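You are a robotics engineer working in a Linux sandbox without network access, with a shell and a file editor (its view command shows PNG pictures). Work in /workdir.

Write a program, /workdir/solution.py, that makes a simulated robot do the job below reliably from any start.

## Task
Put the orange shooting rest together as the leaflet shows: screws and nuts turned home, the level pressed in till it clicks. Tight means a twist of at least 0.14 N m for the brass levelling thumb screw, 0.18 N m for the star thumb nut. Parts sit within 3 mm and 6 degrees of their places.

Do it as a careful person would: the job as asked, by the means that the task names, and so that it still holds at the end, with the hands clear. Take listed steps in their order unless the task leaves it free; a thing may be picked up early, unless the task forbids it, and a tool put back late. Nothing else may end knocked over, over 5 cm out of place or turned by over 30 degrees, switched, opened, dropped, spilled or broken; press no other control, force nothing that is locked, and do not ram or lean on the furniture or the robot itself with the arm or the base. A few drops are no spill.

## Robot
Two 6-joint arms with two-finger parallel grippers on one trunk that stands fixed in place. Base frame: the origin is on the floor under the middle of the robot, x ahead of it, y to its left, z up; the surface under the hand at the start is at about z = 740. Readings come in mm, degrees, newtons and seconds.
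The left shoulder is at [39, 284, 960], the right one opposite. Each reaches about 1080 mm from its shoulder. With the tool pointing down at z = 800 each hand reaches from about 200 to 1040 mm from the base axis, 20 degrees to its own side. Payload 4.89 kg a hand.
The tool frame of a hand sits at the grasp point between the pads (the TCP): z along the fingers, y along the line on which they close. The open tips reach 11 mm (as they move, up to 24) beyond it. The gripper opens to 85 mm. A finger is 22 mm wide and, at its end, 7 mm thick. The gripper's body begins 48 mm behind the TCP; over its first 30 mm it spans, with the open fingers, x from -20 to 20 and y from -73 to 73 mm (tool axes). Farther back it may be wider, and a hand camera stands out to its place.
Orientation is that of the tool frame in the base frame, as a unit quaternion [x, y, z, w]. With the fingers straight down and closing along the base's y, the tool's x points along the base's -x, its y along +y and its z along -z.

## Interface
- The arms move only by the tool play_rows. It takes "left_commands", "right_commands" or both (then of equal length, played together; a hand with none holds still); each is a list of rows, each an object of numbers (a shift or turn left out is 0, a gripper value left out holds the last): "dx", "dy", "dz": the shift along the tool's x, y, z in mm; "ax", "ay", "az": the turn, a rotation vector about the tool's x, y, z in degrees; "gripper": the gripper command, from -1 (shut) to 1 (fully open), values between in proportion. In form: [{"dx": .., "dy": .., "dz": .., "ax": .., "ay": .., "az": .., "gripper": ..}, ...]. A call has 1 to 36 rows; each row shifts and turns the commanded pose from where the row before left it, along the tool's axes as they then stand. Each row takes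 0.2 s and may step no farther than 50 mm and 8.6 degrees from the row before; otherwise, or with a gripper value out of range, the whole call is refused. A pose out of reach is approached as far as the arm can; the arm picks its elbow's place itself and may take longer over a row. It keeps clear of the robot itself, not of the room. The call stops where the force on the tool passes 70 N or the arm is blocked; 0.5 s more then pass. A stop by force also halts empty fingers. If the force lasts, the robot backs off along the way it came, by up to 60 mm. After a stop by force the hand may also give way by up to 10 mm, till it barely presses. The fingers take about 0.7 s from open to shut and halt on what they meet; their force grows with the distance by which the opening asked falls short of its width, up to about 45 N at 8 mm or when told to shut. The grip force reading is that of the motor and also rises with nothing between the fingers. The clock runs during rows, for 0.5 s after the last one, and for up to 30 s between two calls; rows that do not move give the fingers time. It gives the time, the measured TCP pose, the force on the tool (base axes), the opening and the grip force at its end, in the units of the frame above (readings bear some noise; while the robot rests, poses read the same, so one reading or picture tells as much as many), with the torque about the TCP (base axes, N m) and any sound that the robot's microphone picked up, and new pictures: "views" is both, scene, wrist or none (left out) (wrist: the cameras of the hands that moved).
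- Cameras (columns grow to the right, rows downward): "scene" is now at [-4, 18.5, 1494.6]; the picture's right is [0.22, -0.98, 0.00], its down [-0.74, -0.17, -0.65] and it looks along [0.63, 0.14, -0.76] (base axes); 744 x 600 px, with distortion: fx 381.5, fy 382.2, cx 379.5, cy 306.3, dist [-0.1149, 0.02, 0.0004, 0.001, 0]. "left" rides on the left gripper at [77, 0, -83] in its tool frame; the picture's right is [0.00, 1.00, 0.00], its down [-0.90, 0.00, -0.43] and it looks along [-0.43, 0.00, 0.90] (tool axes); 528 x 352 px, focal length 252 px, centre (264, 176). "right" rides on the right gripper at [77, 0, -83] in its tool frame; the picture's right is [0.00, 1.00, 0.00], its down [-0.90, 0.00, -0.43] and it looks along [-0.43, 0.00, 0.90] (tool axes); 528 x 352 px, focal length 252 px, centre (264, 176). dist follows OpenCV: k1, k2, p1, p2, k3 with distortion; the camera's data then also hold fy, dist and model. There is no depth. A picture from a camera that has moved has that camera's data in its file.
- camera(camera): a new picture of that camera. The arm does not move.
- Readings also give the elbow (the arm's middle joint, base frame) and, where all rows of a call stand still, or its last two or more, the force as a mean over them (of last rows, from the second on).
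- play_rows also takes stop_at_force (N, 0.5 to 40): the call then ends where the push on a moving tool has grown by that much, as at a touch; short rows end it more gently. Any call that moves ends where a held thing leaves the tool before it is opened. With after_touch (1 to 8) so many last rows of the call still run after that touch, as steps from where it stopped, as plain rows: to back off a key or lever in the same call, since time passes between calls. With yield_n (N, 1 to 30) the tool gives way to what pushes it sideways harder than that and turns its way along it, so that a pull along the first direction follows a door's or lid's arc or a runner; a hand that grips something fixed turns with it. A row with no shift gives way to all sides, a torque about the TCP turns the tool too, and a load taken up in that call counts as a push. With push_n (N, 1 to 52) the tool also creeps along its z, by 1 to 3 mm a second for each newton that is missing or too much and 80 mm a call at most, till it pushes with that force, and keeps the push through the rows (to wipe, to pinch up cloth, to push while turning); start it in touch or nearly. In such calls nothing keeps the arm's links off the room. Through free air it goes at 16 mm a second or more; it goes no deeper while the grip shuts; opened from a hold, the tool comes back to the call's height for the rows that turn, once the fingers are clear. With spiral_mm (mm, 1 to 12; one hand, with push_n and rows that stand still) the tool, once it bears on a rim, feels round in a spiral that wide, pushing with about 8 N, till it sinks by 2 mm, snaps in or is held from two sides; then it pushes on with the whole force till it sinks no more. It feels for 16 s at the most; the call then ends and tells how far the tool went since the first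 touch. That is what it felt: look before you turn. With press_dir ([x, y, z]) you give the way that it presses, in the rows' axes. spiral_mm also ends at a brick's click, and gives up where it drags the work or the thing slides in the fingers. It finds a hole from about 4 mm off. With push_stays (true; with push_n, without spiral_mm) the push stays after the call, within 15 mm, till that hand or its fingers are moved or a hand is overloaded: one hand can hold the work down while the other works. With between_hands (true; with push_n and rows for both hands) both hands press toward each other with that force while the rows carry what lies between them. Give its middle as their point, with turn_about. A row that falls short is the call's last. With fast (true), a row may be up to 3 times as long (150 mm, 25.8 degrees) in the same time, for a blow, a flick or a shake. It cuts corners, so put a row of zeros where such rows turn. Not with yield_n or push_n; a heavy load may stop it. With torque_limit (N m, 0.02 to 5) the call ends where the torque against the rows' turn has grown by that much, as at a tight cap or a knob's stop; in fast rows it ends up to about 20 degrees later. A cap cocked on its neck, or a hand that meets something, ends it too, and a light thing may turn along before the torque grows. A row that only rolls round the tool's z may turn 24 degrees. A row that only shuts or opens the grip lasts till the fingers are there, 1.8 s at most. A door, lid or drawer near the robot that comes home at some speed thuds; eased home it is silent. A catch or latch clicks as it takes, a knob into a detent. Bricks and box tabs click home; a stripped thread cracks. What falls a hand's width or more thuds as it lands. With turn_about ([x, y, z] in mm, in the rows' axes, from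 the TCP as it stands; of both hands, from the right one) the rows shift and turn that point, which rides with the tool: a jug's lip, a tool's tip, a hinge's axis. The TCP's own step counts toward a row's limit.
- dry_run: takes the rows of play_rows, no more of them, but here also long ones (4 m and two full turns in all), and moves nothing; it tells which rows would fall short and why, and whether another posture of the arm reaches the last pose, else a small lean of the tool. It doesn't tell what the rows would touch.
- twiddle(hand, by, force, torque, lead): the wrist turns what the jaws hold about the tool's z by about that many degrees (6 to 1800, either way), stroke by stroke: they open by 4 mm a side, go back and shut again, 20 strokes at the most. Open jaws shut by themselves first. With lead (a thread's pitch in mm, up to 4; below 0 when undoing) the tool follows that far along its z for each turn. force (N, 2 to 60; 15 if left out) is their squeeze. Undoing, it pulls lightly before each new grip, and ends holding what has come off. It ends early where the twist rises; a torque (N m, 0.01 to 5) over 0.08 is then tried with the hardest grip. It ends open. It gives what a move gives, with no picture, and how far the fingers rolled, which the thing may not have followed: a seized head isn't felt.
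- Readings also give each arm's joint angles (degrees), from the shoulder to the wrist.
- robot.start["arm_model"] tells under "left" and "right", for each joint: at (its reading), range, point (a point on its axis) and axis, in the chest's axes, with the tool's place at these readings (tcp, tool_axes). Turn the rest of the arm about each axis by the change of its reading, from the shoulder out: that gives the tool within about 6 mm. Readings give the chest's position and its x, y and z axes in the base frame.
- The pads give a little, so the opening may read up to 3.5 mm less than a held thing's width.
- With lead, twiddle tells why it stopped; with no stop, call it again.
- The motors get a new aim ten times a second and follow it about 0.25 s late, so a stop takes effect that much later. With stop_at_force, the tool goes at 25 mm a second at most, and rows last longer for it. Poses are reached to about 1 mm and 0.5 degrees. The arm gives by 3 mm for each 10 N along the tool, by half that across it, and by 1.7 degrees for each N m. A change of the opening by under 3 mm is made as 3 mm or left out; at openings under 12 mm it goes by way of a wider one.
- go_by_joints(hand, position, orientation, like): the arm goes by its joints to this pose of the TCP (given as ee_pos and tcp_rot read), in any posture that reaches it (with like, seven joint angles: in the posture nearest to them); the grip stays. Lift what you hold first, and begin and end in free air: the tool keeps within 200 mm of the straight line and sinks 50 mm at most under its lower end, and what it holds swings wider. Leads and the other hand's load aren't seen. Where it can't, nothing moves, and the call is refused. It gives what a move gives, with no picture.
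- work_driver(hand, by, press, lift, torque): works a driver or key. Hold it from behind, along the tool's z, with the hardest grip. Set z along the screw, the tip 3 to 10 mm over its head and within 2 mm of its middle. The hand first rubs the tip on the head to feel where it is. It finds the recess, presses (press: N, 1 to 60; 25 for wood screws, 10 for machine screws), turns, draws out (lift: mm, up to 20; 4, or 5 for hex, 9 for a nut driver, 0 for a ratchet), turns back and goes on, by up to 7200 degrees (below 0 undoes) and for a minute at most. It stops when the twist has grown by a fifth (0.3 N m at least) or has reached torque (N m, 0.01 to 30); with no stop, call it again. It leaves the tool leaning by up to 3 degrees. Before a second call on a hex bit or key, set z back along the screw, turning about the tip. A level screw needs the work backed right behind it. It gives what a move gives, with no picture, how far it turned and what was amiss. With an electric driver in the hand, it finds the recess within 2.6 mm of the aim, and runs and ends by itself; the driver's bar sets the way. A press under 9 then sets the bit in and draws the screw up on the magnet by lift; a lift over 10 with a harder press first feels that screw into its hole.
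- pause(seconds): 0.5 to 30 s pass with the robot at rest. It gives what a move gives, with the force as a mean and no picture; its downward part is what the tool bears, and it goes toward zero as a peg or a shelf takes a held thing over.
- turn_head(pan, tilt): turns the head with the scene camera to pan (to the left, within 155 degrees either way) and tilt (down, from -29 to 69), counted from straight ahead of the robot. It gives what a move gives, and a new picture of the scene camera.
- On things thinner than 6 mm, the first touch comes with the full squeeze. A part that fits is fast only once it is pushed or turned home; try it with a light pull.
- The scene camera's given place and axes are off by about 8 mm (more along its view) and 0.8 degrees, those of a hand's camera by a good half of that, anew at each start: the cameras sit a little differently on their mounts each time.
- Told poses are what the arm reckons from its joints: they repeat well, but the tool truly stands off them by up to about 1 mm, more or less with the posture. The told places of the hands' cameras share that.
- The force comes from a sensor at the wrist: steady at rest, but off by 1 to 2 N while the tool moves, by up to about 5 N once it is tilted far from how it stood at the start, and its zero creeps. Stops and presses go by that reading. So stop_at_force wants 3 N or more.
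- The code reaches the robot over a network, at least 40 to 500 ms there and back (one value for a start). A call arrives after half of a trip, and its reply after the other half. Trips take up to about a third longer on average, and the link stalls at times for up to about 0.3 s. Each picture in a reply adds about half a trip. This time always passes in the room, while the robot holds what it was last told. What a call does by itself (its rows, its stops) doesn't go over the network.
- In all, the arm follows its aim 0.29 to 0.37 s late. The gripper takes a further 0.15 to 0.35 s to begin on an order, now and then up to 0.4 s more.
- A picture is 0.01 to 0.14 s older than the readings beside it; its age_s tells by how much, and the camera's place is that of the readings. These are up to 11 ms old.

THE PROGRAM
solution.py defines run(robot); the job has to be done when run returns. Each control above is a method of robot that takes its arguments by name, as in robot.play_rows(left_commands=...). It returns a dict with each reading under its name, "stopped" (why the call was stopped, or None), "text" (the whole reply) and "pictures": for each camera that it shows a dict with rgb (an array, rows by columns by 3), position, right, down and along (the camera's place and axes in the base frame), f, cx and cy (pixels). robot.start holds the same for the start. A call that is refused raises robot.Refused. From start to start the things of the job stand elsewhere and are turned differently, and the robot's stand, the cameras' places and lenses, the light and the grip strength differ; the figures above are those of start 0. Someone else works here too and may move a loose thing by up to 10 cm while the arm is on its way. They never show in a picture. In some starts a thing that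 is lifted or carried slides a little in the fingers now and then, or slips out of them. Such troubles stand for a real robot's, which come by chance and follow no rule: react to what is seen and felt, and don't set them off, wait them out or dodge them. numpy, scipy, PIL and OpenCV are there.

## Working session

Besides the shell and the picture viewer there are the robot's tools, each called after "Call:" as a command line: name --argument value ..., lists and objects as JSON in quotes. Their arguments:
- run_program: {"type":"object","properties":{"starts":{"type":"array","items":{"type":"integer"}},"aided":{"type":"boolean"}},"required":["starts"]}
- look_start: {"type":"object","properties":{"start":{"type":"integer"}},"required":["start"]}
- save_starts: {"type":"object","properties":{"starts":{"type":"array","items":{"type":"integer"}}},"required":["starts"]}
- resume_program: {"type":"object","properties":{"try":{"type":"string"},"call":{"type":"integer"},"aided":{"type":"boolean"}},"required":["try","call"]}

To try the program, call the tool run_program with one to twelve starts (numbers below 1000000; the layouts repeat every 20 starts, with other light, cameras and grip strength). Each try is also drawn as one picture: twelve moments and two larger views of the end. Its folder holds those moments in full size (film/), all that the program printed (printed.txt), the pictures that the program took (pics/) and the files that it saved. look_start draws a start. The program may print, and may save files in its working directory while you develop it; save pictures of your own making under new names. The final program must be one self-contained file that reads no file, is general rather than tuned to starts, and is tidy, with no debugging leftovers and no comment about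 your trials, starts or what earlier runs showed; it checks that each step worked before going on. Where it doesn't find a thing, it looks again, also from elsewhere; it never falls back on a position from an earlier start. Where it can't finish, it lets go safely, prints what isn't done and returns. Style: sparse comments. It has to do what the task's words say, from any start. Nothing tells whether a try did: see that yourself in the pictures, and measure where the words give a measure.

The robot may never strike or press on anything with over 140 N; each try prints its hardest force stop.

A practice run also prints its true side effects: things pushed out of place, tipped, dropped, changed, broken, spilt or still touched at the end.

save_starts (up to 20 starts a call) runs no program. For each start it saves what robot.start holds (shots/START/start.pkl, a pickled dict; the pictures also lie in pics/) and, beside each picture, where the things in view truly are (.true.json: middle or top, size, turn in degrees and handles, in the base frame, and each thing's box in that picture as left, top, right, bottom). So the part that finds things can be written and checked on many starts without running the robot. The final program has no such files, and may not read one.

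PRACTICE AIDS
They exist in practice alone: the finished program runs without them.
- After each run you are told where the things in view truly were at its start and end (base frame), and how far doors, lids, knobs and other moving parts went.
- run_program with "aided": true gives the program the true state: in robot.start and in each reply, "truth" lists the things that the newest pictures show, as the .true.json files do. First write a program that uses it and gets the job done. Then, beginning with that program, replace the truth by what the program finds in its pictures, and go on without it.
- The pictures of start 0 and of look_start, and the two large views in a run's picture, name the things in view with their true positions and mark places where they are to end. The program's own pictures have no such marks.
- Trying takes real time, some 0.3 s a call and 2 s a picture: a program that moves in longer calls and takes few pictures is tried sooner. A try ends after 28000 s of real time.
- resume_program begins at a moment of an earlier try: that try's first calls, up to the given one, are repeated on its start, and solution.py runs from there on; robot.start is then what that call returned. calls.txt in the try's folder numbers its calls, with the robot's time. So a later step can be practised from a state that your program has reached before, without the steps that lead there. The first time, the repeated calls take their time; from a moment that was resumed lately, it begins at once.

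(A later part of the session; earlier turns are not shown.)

View /workdir/pics/a.png

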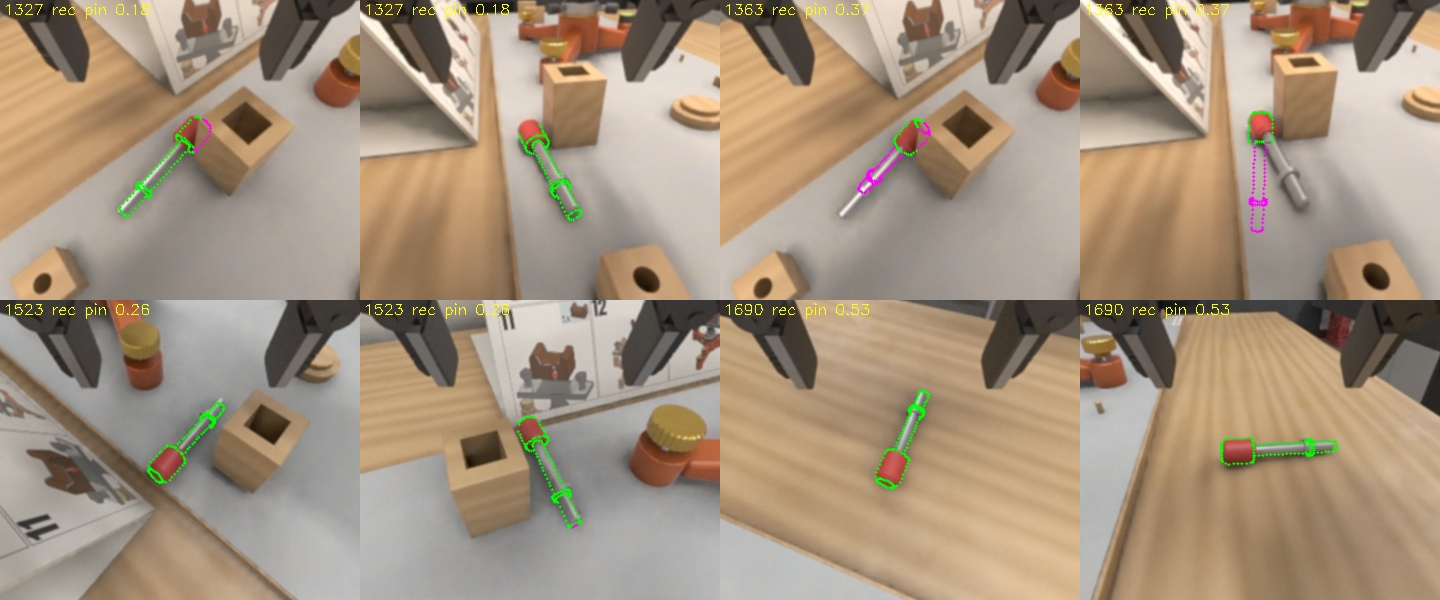

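```bash
cd /workdir && cat build.sh && wc -l src/*.py dev/wrap.py && cat src/g_job.py
```

```text
#!/bin/bash
# dev build: ./build.sh [LAST]
cd /workdir; (echo "import os; os.environ['OMP_NUM_THREADS']=os.environ['OPENBLAS_NUM_THREADS']='1'"; cat src/[a-z]_*.py dev/wrap.py; echo "FIRST=${1:-0}; LAST=${2:-99}"; [ -n "$3" ] && cat $3) > solution.py; python -m py_compile solution.py && echo built
   260 src/a_geom.py
   283 src/b_models.py
   387 src/c_vision.py
   272 src/d_arm.py
   229 src/e_plan.py
   180 src/f_look.py
   437 src/g_job.py
   105 dev/wrap.py
  2153 total


# ---------------------------------------------------------------- the job

STUDS = [shift(0, 68 * side) @ turn(Z, -90 * side) for side in (1, -1)]
# The leaflet's steps: the part, what it goes on, its seats there, and how high above them it enters and is let go.
STEPS = [
    ('screw', 'base', [shift(x, y, 1) for x, y in FEET], 25, 7.5),
    ('level', 'base', [shift(LEVEL_X, 0, 36)], 7.5, 2.5),
    ('ring', 'base', [shift(z=HUB_TOP)], 16, 4),
    ('wheel', 'base', [shift(z=60)], 12, 0),
    ('column', 'base', [shift(z=24)], 48, 0),
    ('cradle', 'column', [shift(z=63.7)], 30, 0),
    ('jaw', 'cradle', [shift(z=38) @ stud for stud in STUDS], 20, 0),
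    ('washer', 'cradle', [shift(z=41.4) @ stud for stud in STUDS], 16.6, 5.6),
    ('nut', 'cradle', [shift(z=44.4) @ stud for stud in STUDS], 13.6, 5.5),
    ('bag', 'cradle', [shift(z=38) @ turn(Z, 90)], 28, 0),
    ('pin', 'cradle', [shift(75.8, 0, 36.7)], 19, 0),
]
# The pitch of each thread, the twist in N m to which it is turned home, and the degrees turned between checks.
THREADS = {'screw': (1.25, 0.2, 720), 'nut': (1.0, 0.25, 240)}


class Job:
    def __init__(self, robot):
        self.robot, self.world = robot, World()
        self.arms = [Arm(robot, name, self.world) for name in ('left', 'right')]
        self.lookout = Lookout(robot, self.world, self.arms)
        self.seats = [(name, Place(local, self.world.named(parent)[0], depth, drop, turned=name == 'nut'))
                      for name, parent, places, depth, drop in STEPS for local in places]

    def reach(self, move):
        """Brings the open fingers round the part, after a last look that it is still there."""
        arm, part, shape = self.lookout.use(move.arm), move.part, move.part.kind.shape
        arm.failures.append(move.take)
        arm.open(move.grip.opening)
        arm.travel(move.take @ shift(z=-BACK))
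        view = arm.look().expect(self.world.solids([part]))
        pose, _, quality = best_fit(shape, [part.pose], [view], spread=(3, 3, 0.5, 1, 1, 2))
        trace('reach', part, view, pose, quality)
        if quality < 0.2 or part.kind.misfit(pose, part.pose)[0] > 3:
            raise Trouble('the %s is not where it was' % part.name)
        tilt = 0.05 if move.place.turned and move.take is move.leave else 1
        pose = refine(shape, part.pose, part.views + [view], spread=(1, 1, 1, tilt, tilt, 2), reaches=(3, 2))
        tool = pose @ inv(part.pose) @ move.take
        part.put(pose)
        arm.settle(tool @ shift(z=5 - BACK))
        if not arm.feel(tool[:3, 2], [3] * 6 + [2] * 7 + [1] * 8):
            arm.settle(tool)
        elif (tool[:3, 3] - arm.pose[:3, 3]) @ tool[:3, 2] < 3:
            arm.line(arm.pose @ shift(z=-0.7))
        else:
            arm.line(tool @ shift(z=-BACK))
            raise Trouble('the fingers met something on the way to the %s' % part.name)
        if move.grip.flat:
            arm.open(move.grip.width + 5)
            arm.feel(tool[:3, 2], [0.5] * 9)
        arm.held, arm.hold, arm.grip = part, inv(arm.pose) @ part.pose, move.grip

    def take(self, move):
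        arm, part, width = move.arm, move.part, move.grip.width
        self.reach(move)
        rise = lift_height(part, part.pose, self.world, 8)
        if width > 12 and not move.grip.flat:
            arm.open(width + 3)
        arm.open(0)
        if not max(width - 4, width / 3) < arm.gap < width + 3:
            self.let_go(arm)
            raise Trouble('the fingers missed the %s' % part.name)
        if arm.feel(Z, [1.5] * 4 + [4] * int(rise / 4), 20):
            self.let_go(arm)
            raise Trouble('the %s is stuck' % part.name)
        arm.failures.pop()

    def let_go(self, arm):
        arm.held.put(arm.pose @ arm.hold)
        arm.held = None
        arm.open(arm.grip.opening)
        arm.line(arm.aim @ shift(z=-BACK), 8)

    def check_hold(self, arm, view):
        """Finds how the part now sits between the pads; tells whether it has slid."""
        part, shape = arm.held, arm.held.kind.shape
        view.expect(self.world.solids([part]))
        expected = arm.pose @ arm.hold
        frame = placed(arm.pose, apply(expected, arm.grip.point))
        # One picture doesn't show shifts along its line of sight, so a slide is taken to go downward if it can.
        sight, fall = [unit(way @ frame[:3, :3] * (1, 0, 1)) for way in (frame[:3, 3] - view.eye, -Z)]
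        across = frame @ swing(Z, np.cross(Y, sight))
        frame = frame @ swing(Z, fall) if angle(sight, fall) > 25 else across
        view.likelihoods['white'] = view.likelihood('steel')
        still = best_fit(shape, [expected], [view], spread=(0.1, 0.4, 0.4, 0.5, 0.7, 0.5), frame=across, reaches=(3, 2, 2))
        poses = np.array([frame @ turn(Y, a) @ inv(frame) @ expected for a in range(-30, 31, 5)])
        offsets = np.arange(-12 * (frame is across), 18.1, 1.5)[:, None] * frame[:3, 2]
        starts = [still[0]] + leaders(poses, offsets, sweep(shape, poses, offsets, [view], 1.5), 4)
        free = best_fit(shape, starts, [view], spread=(0.2, 0.4, 3, 1, 4, 1), frame=frame, reaches=(4, 3, 2, 2))
        trace('hold', part, view, still, free, expected, placed(arm.pose, frame[:3, 3]))
        distance, turned = part.kind.misfit(free[0], still[0])
        slid = (distance > 1.5 or turned > 6) and free[2] > max(still[2] + 0.12 + turned / 200, 0.25)
        pose = free[0] if slid else still[0]
        arm.hold = inv(arm.pose) @ pose
        part.put(pose)
        return slid

    def align(self, place, views):
        """Corrects the pose of what a place belongs to."""
        world, frame = self.world, shift(*place.pose[:3, 3])
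        views = [view.expect(world.solids()) for view in views]
        guides = [(world.holders if place.parent is world.holders else world.base, 0.05)]
        if place.parent.name == 'cradle':
            guides.append((place.parent, 0.4))
        for part, tilt in guides:
            spread = 1.5, 1.5, 0.3, tilt, tilt, 0.6
            pose = refine(part.kind.shape, part.pose, views, spread, frame, (6, 4, 3, 2, 2), part.load)
            trace('guide', part.kind.shape, views[-1], pose, 0, part.pose, frame)
            part.put(pose)

    def rethink(self, arm, places):
        """The best of these places for the part as it is held now, and the tool's pose there."""
        grip = copy.copy(arm.grip)
        grip.pose = inv(arm.hold)
        grip.axial = grip.axial and angle(grip.pose[:3, 2], -Z) < 6 and norm(grip.pose[:2, 3]) < 4
        best = min((Reach([arm], arm.held, place, self.world, [grip]) for place in places),
                   key=lambda r: r.costs.min() + r.place.price)
        if best.costs.min() >= BLOCKED:
            raise Trouble('the %s cannot be put there as it is held' % arm.held.name)
        return best.place, best.tools[0, 0]

    def leave(self, arm, place, tool, checked=True):
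        """Carries the held part to a place and lowers it into it, by feel."""
        part = arm.held

        def above(height):
            return shift(z=height) @ part.kind.nearest(place.pose, tool @ arm.hold) @ inv(arm.hold)

        arm.failures.append(tool)
        hover = max(place.depth + 8, lift_height(part, place.pose, self.world, 6))
        arm.travel(above(hover))
        for _ in range(3 * checked):
            view = arm.look()
            if not self.check_hold(arm, view):
                break
            arm.failures.pop()
            tool = self.rethink(arm, [place])[1]
            arm.failures.append(tool)
            arm.feel(Z, [3] * 3)
            arm.travel(above(hover))
        if place.parent and checked:
            self.align(place, [view])
        arm.settle(above(place.depth + 3))
        arm.feel(-Z, [0.7] * 9 + [1.2] * int(place.depth / 1.2 + 10))
        trace('height', arm.height_over(place), place.drop, place.depth)
        rim = max(place.depth - 7, place.drop + 2.5) if place.depth else np.inf
        if arm.height_over(place) > rim:
            arm.push(8, 6)
            trace('height', arm.height_over(place))
        if arm.height_over(place) > rim:
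            arm.push(8, spiral_mm=4)
            trace('height', arm.height_over(place))
        if place.depth and place.drop + 2.5 < arm.height_over(place) < rim:
            arm.push(7, 8, yield_n=2)
            trace('height', arm.height_over(place))
        if arm.height_over(place) > rim:
            arm.line(above(hover), 5)
            raise Trouble('the %s did not go in' % part.name)
        arm.failures.pop()

    def recover(self):
        """Leaves both hands empty; a part that is still held is set down."""
        for arm, attempt in itertools.product(self.arms, range(3)):
            try:
                if arm.held:
                    part = arm.held
                    part.put(arm.pose @ arm.hold)
                    spot = free_spots(part, self.world, [part.centre])[0]
                    places = headings(part.kind, part.pose, spot, 9)
                    if attempt == 0:
                        places += stopovers(part, self.world, part.centre)
                    if attempt < 2:
                        self.leave(arm, *self.rethink(arm, places), checked=False)
                    else:
                        arm.feel(-Z, [2] * 150)
                    self.let_go(arm)
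            except Trouble as trouble:
                trace('trouble', trouble)

    def in_the_way(self, move):
        for other in self.world.parts:
            if other is not move.part and not other.fast and other.solids:
                ends = (move.take, False), (move.leave, move.place.turned)
                if min(hand_room(move.arm, tool[None], move.grip, 40, turned, other.solids) for tool, turned in ends) < 2:
                    return other
        return None

    def clear_for(self, move, waiting):
        """Puts aside a loose part that hinders the move; tells whether there was one."""
        other = self.in_the_way(move)
        trace('move', move, other)
        if other is None or other in waiting:
            return False
        if not other.views:
            self.lookout.find(other)
        if self.in_the_way(move) is other:
            places = [p for p in stopovers(other, self.world, other.centre) if norm(p.pose[:3, 3] - other.pose[:3, 3]) > 40]
            self.bring(other, places, [*waiting, move.part])
        return True

    def touch(self, arm, tool):
        """Lowers the shut finger tips to a little past this pose; tells whether they met something."""
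        self.lookout.use(arm).open(0)
        arm.failures.append(tool)
        arm.travel(shift(z=12) @ tool)
        arm.failures.pop()
        arm.settle(shift(z=5) @ tool)
        return arm.feel(-Z, [0.5] * 15, 3.5)

    def drag(self, part):
        arm, tool, way = plan_drag(self.arms, part, self.world)
        trace('drag', part.name, arm.name, way, angle(tool[:3, 2], -Z))
        if self.touch(arm, tool):
            arm.push(6, int(norm(way) / 3), way)
        else:
            arm.line(shift(*way) @ arm.aim, 3, stop_at_force=15)
        part.put(shift(*(arm.pose - tool)[:2, 3]) @ part.pose)
        arm.line(shift(z=16) @ arm.aim, 4)

    def bring(self, part, goals, waiting=()):
        """Brings the part to one of the goals, with new grips on the way if need be. It ends still held."""
        for _ in range(8):
            if not part.views:
                self.lookout.find(part)
            try:
                move = plan(self.arms, part, goals, self.world)
            except NoGrip:
                self.drag(part)
                continue
            if not self.clear_for(move, waiting):
                self.take(move)
                self.leave(move.arm, move.place, move.leave)
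                if move.place in goals and not waiting:
                    return move.arm
                self.let_go(move.arm)
                if move.place in goals:
                    return None
        raise Trouble('the %s could not be brought to its place' % part.name)

    def grip_axially(self, part, seat):
        """Gets the fingers round a part that stands in its seat, ready to turn it."""
        views = part.views
        part.put(placed(seat.pose, part.centre) @ shift(*-part.kind.shape.centre))
        part.views = views
        for _ in range(5):
            reach = Reach(self.arms, part, Place(part.pose, turned=True), self.world)
            move = Move(reach, reach)
            move.leave = move.take
            if not self.clear_for(move, ()):
                self.reach(move)
                move.arm.failures.pop()
                return move.arm
        raise Trouble('there is no room to turn the %s' % part.name)

    def turn_home(self, arm, seat):
        """Turns the part down its thread, keeping the fingers where they belong; tells whether it got tight."""
        part = arm.held
        pitch, torque, stint = THREADS[part.name]
        home = apply(seat.pose, arm.grip.pose[:3, 3]) + 1.5 * Z
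        travel = np.clip(arm.height_over(seat), 0, seat.drop + 1)
        rolled, tight, undone = 0, False, False
        while not tight and rolled < 360 * (seat.drop / pitch + 4):
            reply = arm.twiddle(by=stint, force=20, torque=torque, lead=pitch)
            if arm.gap < arm.grip.width - 5:
                arm.lose()
            rolled += max(reply['fingers rolled'], 120)
            left = max(0, travel - pitch * rolled / 360)
            astray = home + left * Z - arm.pose[:3, 3]
            # Fingers that have sunk too low may have caught on something else.
            tight = 'torque asked' in (reply['stopped'] or '') and astray[2] < 2.5
            if tight and left > 3 and not undone:
                arm.twiddle(by=-min(rolled + 240, 1800), force=45, lead=-pitch)
                rolled, tight, undone = 0, False, True
            elif not tight and (abs(astray[2]) > 1.5 or norm(astray[:2]) > 2.5):
                arm.line(shift(*astray * (0.6, 0.6, 1)) @ arm.pose)
        arm.hold = inv(arm.pose) @ seat.pose
        self.let_go(arm)
        trace('turned', rolled, travel, tight)
        return tight

    def wedge_home(self, arm, seat):
        """Pushes the held bag down between the jaws, and away from a rail that it lands on."""
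        across = seat.pose[:3, 1]
        for force in (20, 30, 40):
            unloaded = arm.torque
            arm.push(force, 10)
            trace('height', arm.height_over(seat))
            if arm.height_over(seat) < 1.5:
                return
            borne = 1000 * np.cross(Z, arm.torque - unloaded) @ across / force
            arm.line(shift(z=2.5) @ arm.pose)
            arm.line(shift(*-across * np.clip(borne / 12, -1.5, 1.5)) @ arm.aim)
        arm.push(20, 6)

    def square_up(self, arm, seat):
        """Takes the seated pin to the base's middle line, which turns the cradle straight within its play."""
        base, cradle = self.world.base, seat.parent
        ahead, aside = (inv(base.pose) @ seat.pose)[:2, 3]
        trace('square', aside)
        if abs(aside) > 1:
            arm.line(shift(z=0.7) @ arm.pose)
            arm.feel(-np.sign(aside) * base.pose[:3, 1], [abs(aside) / 6] * 6, 6)
            cradle.put(base.pose @ turn(Z, -np.degrees(aside / ahead)) @ inv(base.pose) @ cradle.pose)

    def clicked(self):
        return any('snap' in sound or 'click' in sound for arm in self.arms for sound in arm.sounds)

    def press_home(self, arm):
        for force in (35, 50):
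            if not self.clicked():
                arm.push(force, 10)

    def poke_home(self, part):
        """Presses on a part that stands in its seat with the tips of the shut fingers."""
        choice = first_clear(self.arms, fingertip_poses(part, (0, 15)), (-3 * Z, 12 * Z), self.world.solids([part]))
        if not choice:
            raise Trouble('there is no room to press on the %s' % part.name)
        arm, tool = choice
        self.touch(arm, tool)
        self.press_home(arm)
        arm.line(shift(z=20) @ arm.aim, 5)
        part.views = []

    def sits(self, part, seat, slack=0.0, unmoved=SEEN):
        """Whether the part is seen to sit in its seat, or no more than `slack` above it."""
        if not part.views:
            self.lookout.find(part, unmoved=unmoved)
            if norm(part.pose[:3, 3] - seat.pose[:3, 3]) < 30:
                self.align(seat, part.views)
                for view in part.views:
                    view.expect(self.world.solids([part]))
                trace('seated', part, seat)
        raised = shift(z=np.clip(part.pose[2, 3] - seat.pose[2, 3], -3, slack)) @ seat.pose
        if part.name in THREADS:
            off = part.pose[:3, 3] - raised[:3, 3]
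            return norm(off[:2]) < 6 and abs(off[2]) < 2.9 and angle(part.pose[:3, 2], raised[:3, 2]) < 9
        distance, turned = part.kind.misfit(part.pose, raised)
        return distance < 2.9 and turned < (9 if slack or part.name == 'washer' else 5.5)

    def choose(self, name, seat):
        """The loose part of this kind that is easiest to bring to the seat."""
        def effort(part):
            if part.pose is None:
                return np.inf
            if norm(part.pose[:3, 3] - seat.pose[:3, 3]) < 30:
                return 0
            try:
                return plan(self.arms, part, [seat], self.world).total
            except Trouble:
                return 1000

        loose = [p for p in self.world.named(name) if not p.fast]
        return min(loose, key=effort) if len(loose) > 1 else loose[0]

    def attempt(self, part, seat):
        """Tries once to get the part into its seat and fast there; tells whether it is."""
        threaded, clicks = part.name in THREADS, part.name == 'level'
        slack = seat.drop + 2 if threaded or clicks else 0
        if not self.sits(part, seat, slack):
            for arm in self.arms:
                arm.sounds = []
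            arm = self.bring(part, [seat])
            if threaded and arm.grip.axial:
                return self.turn_home(arm, seat) and self.sits(part, seat, unmoved=GLIMPSED)
            if clicks and arm.grip.lean < 40:
                self.press_home(arm)
            if part.name == 'bag':
                self.wedge_home(arm, seat)
            if part.name == 'pin':
                self.square_up(arm, seat)
            self.let_go(arm)
            if not self.sits(part, seat, slack, unmoved=GLIMPSED):
                return False
        if threaded:
            return self.turn_home(self.grip_axially(part, seat), seat) and self.sits(part, seat, unmoved=GLIMPSED)
        if clicks and not self.clicked():
            self.poke_home(part)
            return self.clicked() and self.sits(part, seat, unmoved=GLIMPSED)
        return True

    def fit(self, name, seat):
        """Does one step of the leaflet."""
        for arm in self.arms:
            arm.failures = []
        losses = 0
        for number in range(12):
            try:
                if number:
                    self.lookout.find_base()
                part = self.choose(name, seat)
                if self.attempt(part, seat):
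                    part.put(part.kind.nearest(part.pose, seat.pose))
                    part.fast = True
                    seat.parent.riders.append(part)
                    return
            except Trouble as trouble:
                trace('trouble', trouble)
                losses += isinstance(trouble, Lost)
                if losses > 1:
                    raise
                self.recover()
                for other in self.world.parts:
                    other.views = []
        raise Trouble('the %s would not go into its place' % name)

    def withdraw(self):
        """Sets down whatever is held and takes both hands clear of the work."""
        self.recover()
        for arm in self.arms:
            try:
                arm.park()
            except Trouble:
                with contextlib.suppress(Trouble):
                    arm.open(max(arm.gap, 30))
                    arm.feel(Z, [5] * 24, 10)


def run(robot):
    job = Job(robot)
    left = list(job.seats)
    try:
        job.lookout.set_up()
        while left:
            job.fit(*left[0])
            left.pop(0)
        print('The shooting rest is put together.')
    except Trouble as trouble:
        print('Stopped because %s. Not done: %s.' % (trouble, ', '.join(name for name, _ in left)))
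    finally:
        job.withdraw()
```

```bash
cd /workdir && cat src/f_look.py
```

```text
# ---------------------------------------------------------------- finding things

GLIMPSED, SEEN, LIKELY, SURE = 0.15, 0.27, 0.42, 0.48


class Lookout:
    """Moves the cameras about to find the bench and the parts."""

    def __init__(self, robot, world, arms):
        self.robot, self.world, self.arms = robot, world, arms

    def use(self, arm):
        for other in self.arms:
            if other is not arm:
                other.park()
        return arm

    def spot_bench(self):
        picture = self.robot.start['pictures']['scene']
        for pan, tilt in ((0, 50), (25, 45), (-25, 45), (0, 35), (0, 60)):
            bench, match = spot_tripod(picture)
            if match > 0.55:
                return bench
            picture = self.robot.turn_head(pan=pan, tilt=tilt)['pictures']['scene']
        raise Trouble('the tripod base is nowhere to be seen')

    def set_grey(self, arm, views):
        solids = self.world.fixed + self.world.base.solids + self.world.holders.solids
        board = [v.image[v.expect(solids).behind[v.index] == 'board'] for v in views]
        arm.grey = 2 * np.log(np.median([np.median(b, 0) for b in board if len(b)], 0))

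    def tour(self, arm, stops):
        views = [self.use(arm).view(apply(self.world.bench, target), *side) for target, *side in stops]
        return [v for v in views if v]

    def overview(self, arm, twist=0, edges=False):
        """Pictures of this arm's half of the table."""
        stops = [(-200, 110, 0), (-200, 350, 20), (20, 340, -20), (0, 140, -40), (40, 190, 60)]
        stops += [(-330, 130, 0), (-330, 430, 0)] * edges
        return self.tour(arm, [((x, y * arm.side, 0), 330, 15 + abs(twist) / 4, (azimuth + twist) * arm.side)
                               for x, y, azimuth in stops])

    def set_up(self):
        """Finds the bench, calibrates the cameras on it, and finds the parts."""
        world, hub = self.world, (-15, 0, 35)
        world.set_bench(self.spot_bench())
        world.unseen = [box(-420, 150, -480, 560, TABLE, 100, None).moved(world.bench)]
        first = self.tour(self.arms[0], [(hub, 300, 25, 0), (hub, 300, 25, -60)])
        if not first:
            raise Trouble('the tripod base is out of reach')
        self.set_grey(self.arms[0], first)
        poses = np.array([world.bench @ turn(Z, yaw) for yaw in (-4, -2, 0, 2, 4)])
        offsets = np.mgrid[-60:61:3, -60:61:3, :1].reshape(3, -1).T
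        scores = sweep(TRIPOD, poses, offsets, [v.expect(world.fixed[:3]) for v in first], 3)
        world.set_bench(leaders(poses, offsets, scores, 1)[0])
        close, wide = [], list(first)
        for arm in self.arms:
            sides = ((230, 40, -60), (230, 25, -140), (230, 40, 40), (230, 10, 100), (300, 25, 0))
            close += self.tour(arm, [(hub, distance, pitch, azimuth * arm.side) for distance, pitch, azimuth in sides])
            wide += close[-1:] + self.overview(arm)
        world.set_bench(calibrate(self.arms, [v.expect([], 16) for v in set(close + wide)], world.bench))
        for arm in self.arms:
            self.set_grey(arm, [v for v in close if v.arm is arm])
            arm.note(arm.reply)
            arm.aim = shift(*arm.bias) @ arm.aim
        world.unseen = []
        wide = [v.afresh() for v in wide]
        doubtful = []
        for name in SIGNS:
            parts = world.named(name)
            found = self.guesses(parts, wide) + [(None, 0)] * len(parts)
            for part, (pose, quality) in zip(parts, found):
                part.put(pose)
                doubtful += [part] * int(quality < SURE)
        for part in doubtful:
            with contextlib.suppress(Lost):
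                self.find(part, wide)

    def taken(self, pose, parts):
        """Whether one of these parts would lie where something else is known to be."""
        kind = parts[0].kind
        points = apply(pose, kind.points)
        others = [s for p in self.world.parts if p not in parts and (p.kind is kind or not p.fast) for s in p.solids]
        return np.mean(clearance(points, others, 2) < 0.8) > 0.45 or np.mean(clearance(points, self.world.fixed, 2) < -4) > 0.3

    def guesses(self, parts, views, near=None):
        """Poses for these parts of one kind, with their quality, the best first."""
        kind, world, found = parts[0].kind, self.world, []
        for view in views:
            view.expect(world.solids(parts))
        stands = [apply(world.bench, np.add(stand[:3], kind.shape.centre)) for stand in STANDS.get(kind.name, [])]
        points = list(candidates(kind, views, world, len(parts) + 4, near))
        points = points + stands if kind.name == 'screw' else stands + points
        cradle = world.named('cradle')[0]
        if cradle.fast and not world.named('bag')[0].fast:
            points += [apply(cradle.pose, (x, y, 50)) for x in (-11, 11) for y in range(-66, 67, 22)]
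        for point in points:
            chosen = showing(views, point, 3)
            if chosen:
                span = max(12, kind.shape.radius / 3)
                pose, _, quality = recognise(kind, chosen, point, span, world, kind.name in ('jaw', 'cradle'))
                twins = [f for f in found if kind.misfit(pose, f[0])[0] < 18]
                if quality > 0.15 and not self.taken(pose, parts) and all(f[1] < quality for f in twins):
                    found = [f for f in found if all(f is not t for t in twins)] + [(pose, quality)]
            if sum(f[1] > SURE for f in found) >= len(parts):
                break
        return sorted(found, key=lambda f: -f[1])

    def close_ups(self, point, distance, count, subject, earlier=()):
        views = []
        for arm in sorted(self.arms, key=lambda a: norm(a.base - point) - 60 * a.busy):
            while len(views) < count and (view := self.use(arm).view_anew(point, distance, [*earlier, *views], subject)):
                views.append(view)
        return views

    def find_base(self):
        """Looks where the tripod base stands, in case it has been pushed."""
        base = self.world.base
        views = [view.expect(self.world.solids([base])) for view in self.close_ups(base.centre, 280, 3, base)]
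        if views:
            poses = np.array([base.pose @ turn(Z, yaw) for yaw in range(-20, 21, 2)])
            offsets = np.mgrid[-51:52:3, -51:52:3, :1].reshape(3, -1).T
            starts = [base.pose] + leaders(poses, offsets, sweep(TRIPOD, poses, offsets, views, 3), 2)
            pose, _, quality = best_fit(TRIPOD, starts, views, spread=(3, 3, 0.1, 0.02, 0.02, 2), frame=base.pose)
            trace('guide', TRIPOD, views[-1], pose, quality, base.pose, base.pose)
            if quality > SEEN:
                base.put(pose)

    def study(self, part, guess):
        """Looks closely where the part may be. Gives the quality of the best fit there, its pose and the views."""
        part.put(guess)
        kind, views = part.kind, []
        distance = 150 + 0.65 * max(0, np.ptp(kind.shape.corners, axis=0).max() - 50)
        for count in (2, 1):
            views += self.close_ups(part.centre, distance, count, part, views)
            if not views:
                return 0, guess, views
            for view in views:
                view.expect(self.world.solids([part]))
            anew = recognise(kind, views, part.centre, max(12, kind.shape.radius / 4), self.world)
            kept = best_fit(kind.shape, [guess], views, spread=(2, 2, 2, 0.7, 0.7, 2))
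            trace('kept', part, views, kept, anew)
            pose, _, quality = kept if kept[1] > anew[1] - 0.06 * abs(anew[1]) else anew
            if not 0.08 < quality < LIKELY:
                break
        return 0 if self.taken(pose, [part]) else quality, pose, views

    def leads(self, part, wide):
        """Lists of poses where the part may be: where it was, around there, then anywhere on the table."""
        last = None if part.pose is None else part.centre
        yield [] if last is None else [part.pose]
        for twist in (None, 0, 70, -70):
            part.put(None)
            near = None
            if twist is not None:
                views = [v for arm in self.arms for v in self.overview(arm, twist, edges=True)]
            elif wide or last is None:
                views = wide
            else:
                near, views = last, self.close_ups(last, 300, 3, part)
            yield [pose for pose, _ in self.guesses([part], views, near)[:3]] if views else []

    def find(self, part, wide=(), unmoved=SEEN):
        """Gets a close look at the part. The longer the search, the less sure a fit has to be."""
        last, best = part.pose, (0, None, [])
        for guesses, needed in zip(self.leads(part, wide), (LIKELY, 0.37, 0.32, SEEN, SEEN)):
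            for guess in guesses:
                best = max(best, self.study(part, guess), key=lambda fit: fit[0])
                if guess is last and best[0] > 0 and part.kind.misfit(best[1], last)[0] < 4:
                    needed = unmoved
                if best[0] >= LIKELY:
                    break
            if best[0] >= needed:
                part.put(best[1])
                part.views = best[2]
                return
        part.put(None)
        raise Lost('the %s is nowhere to be seen' % part.name)
```

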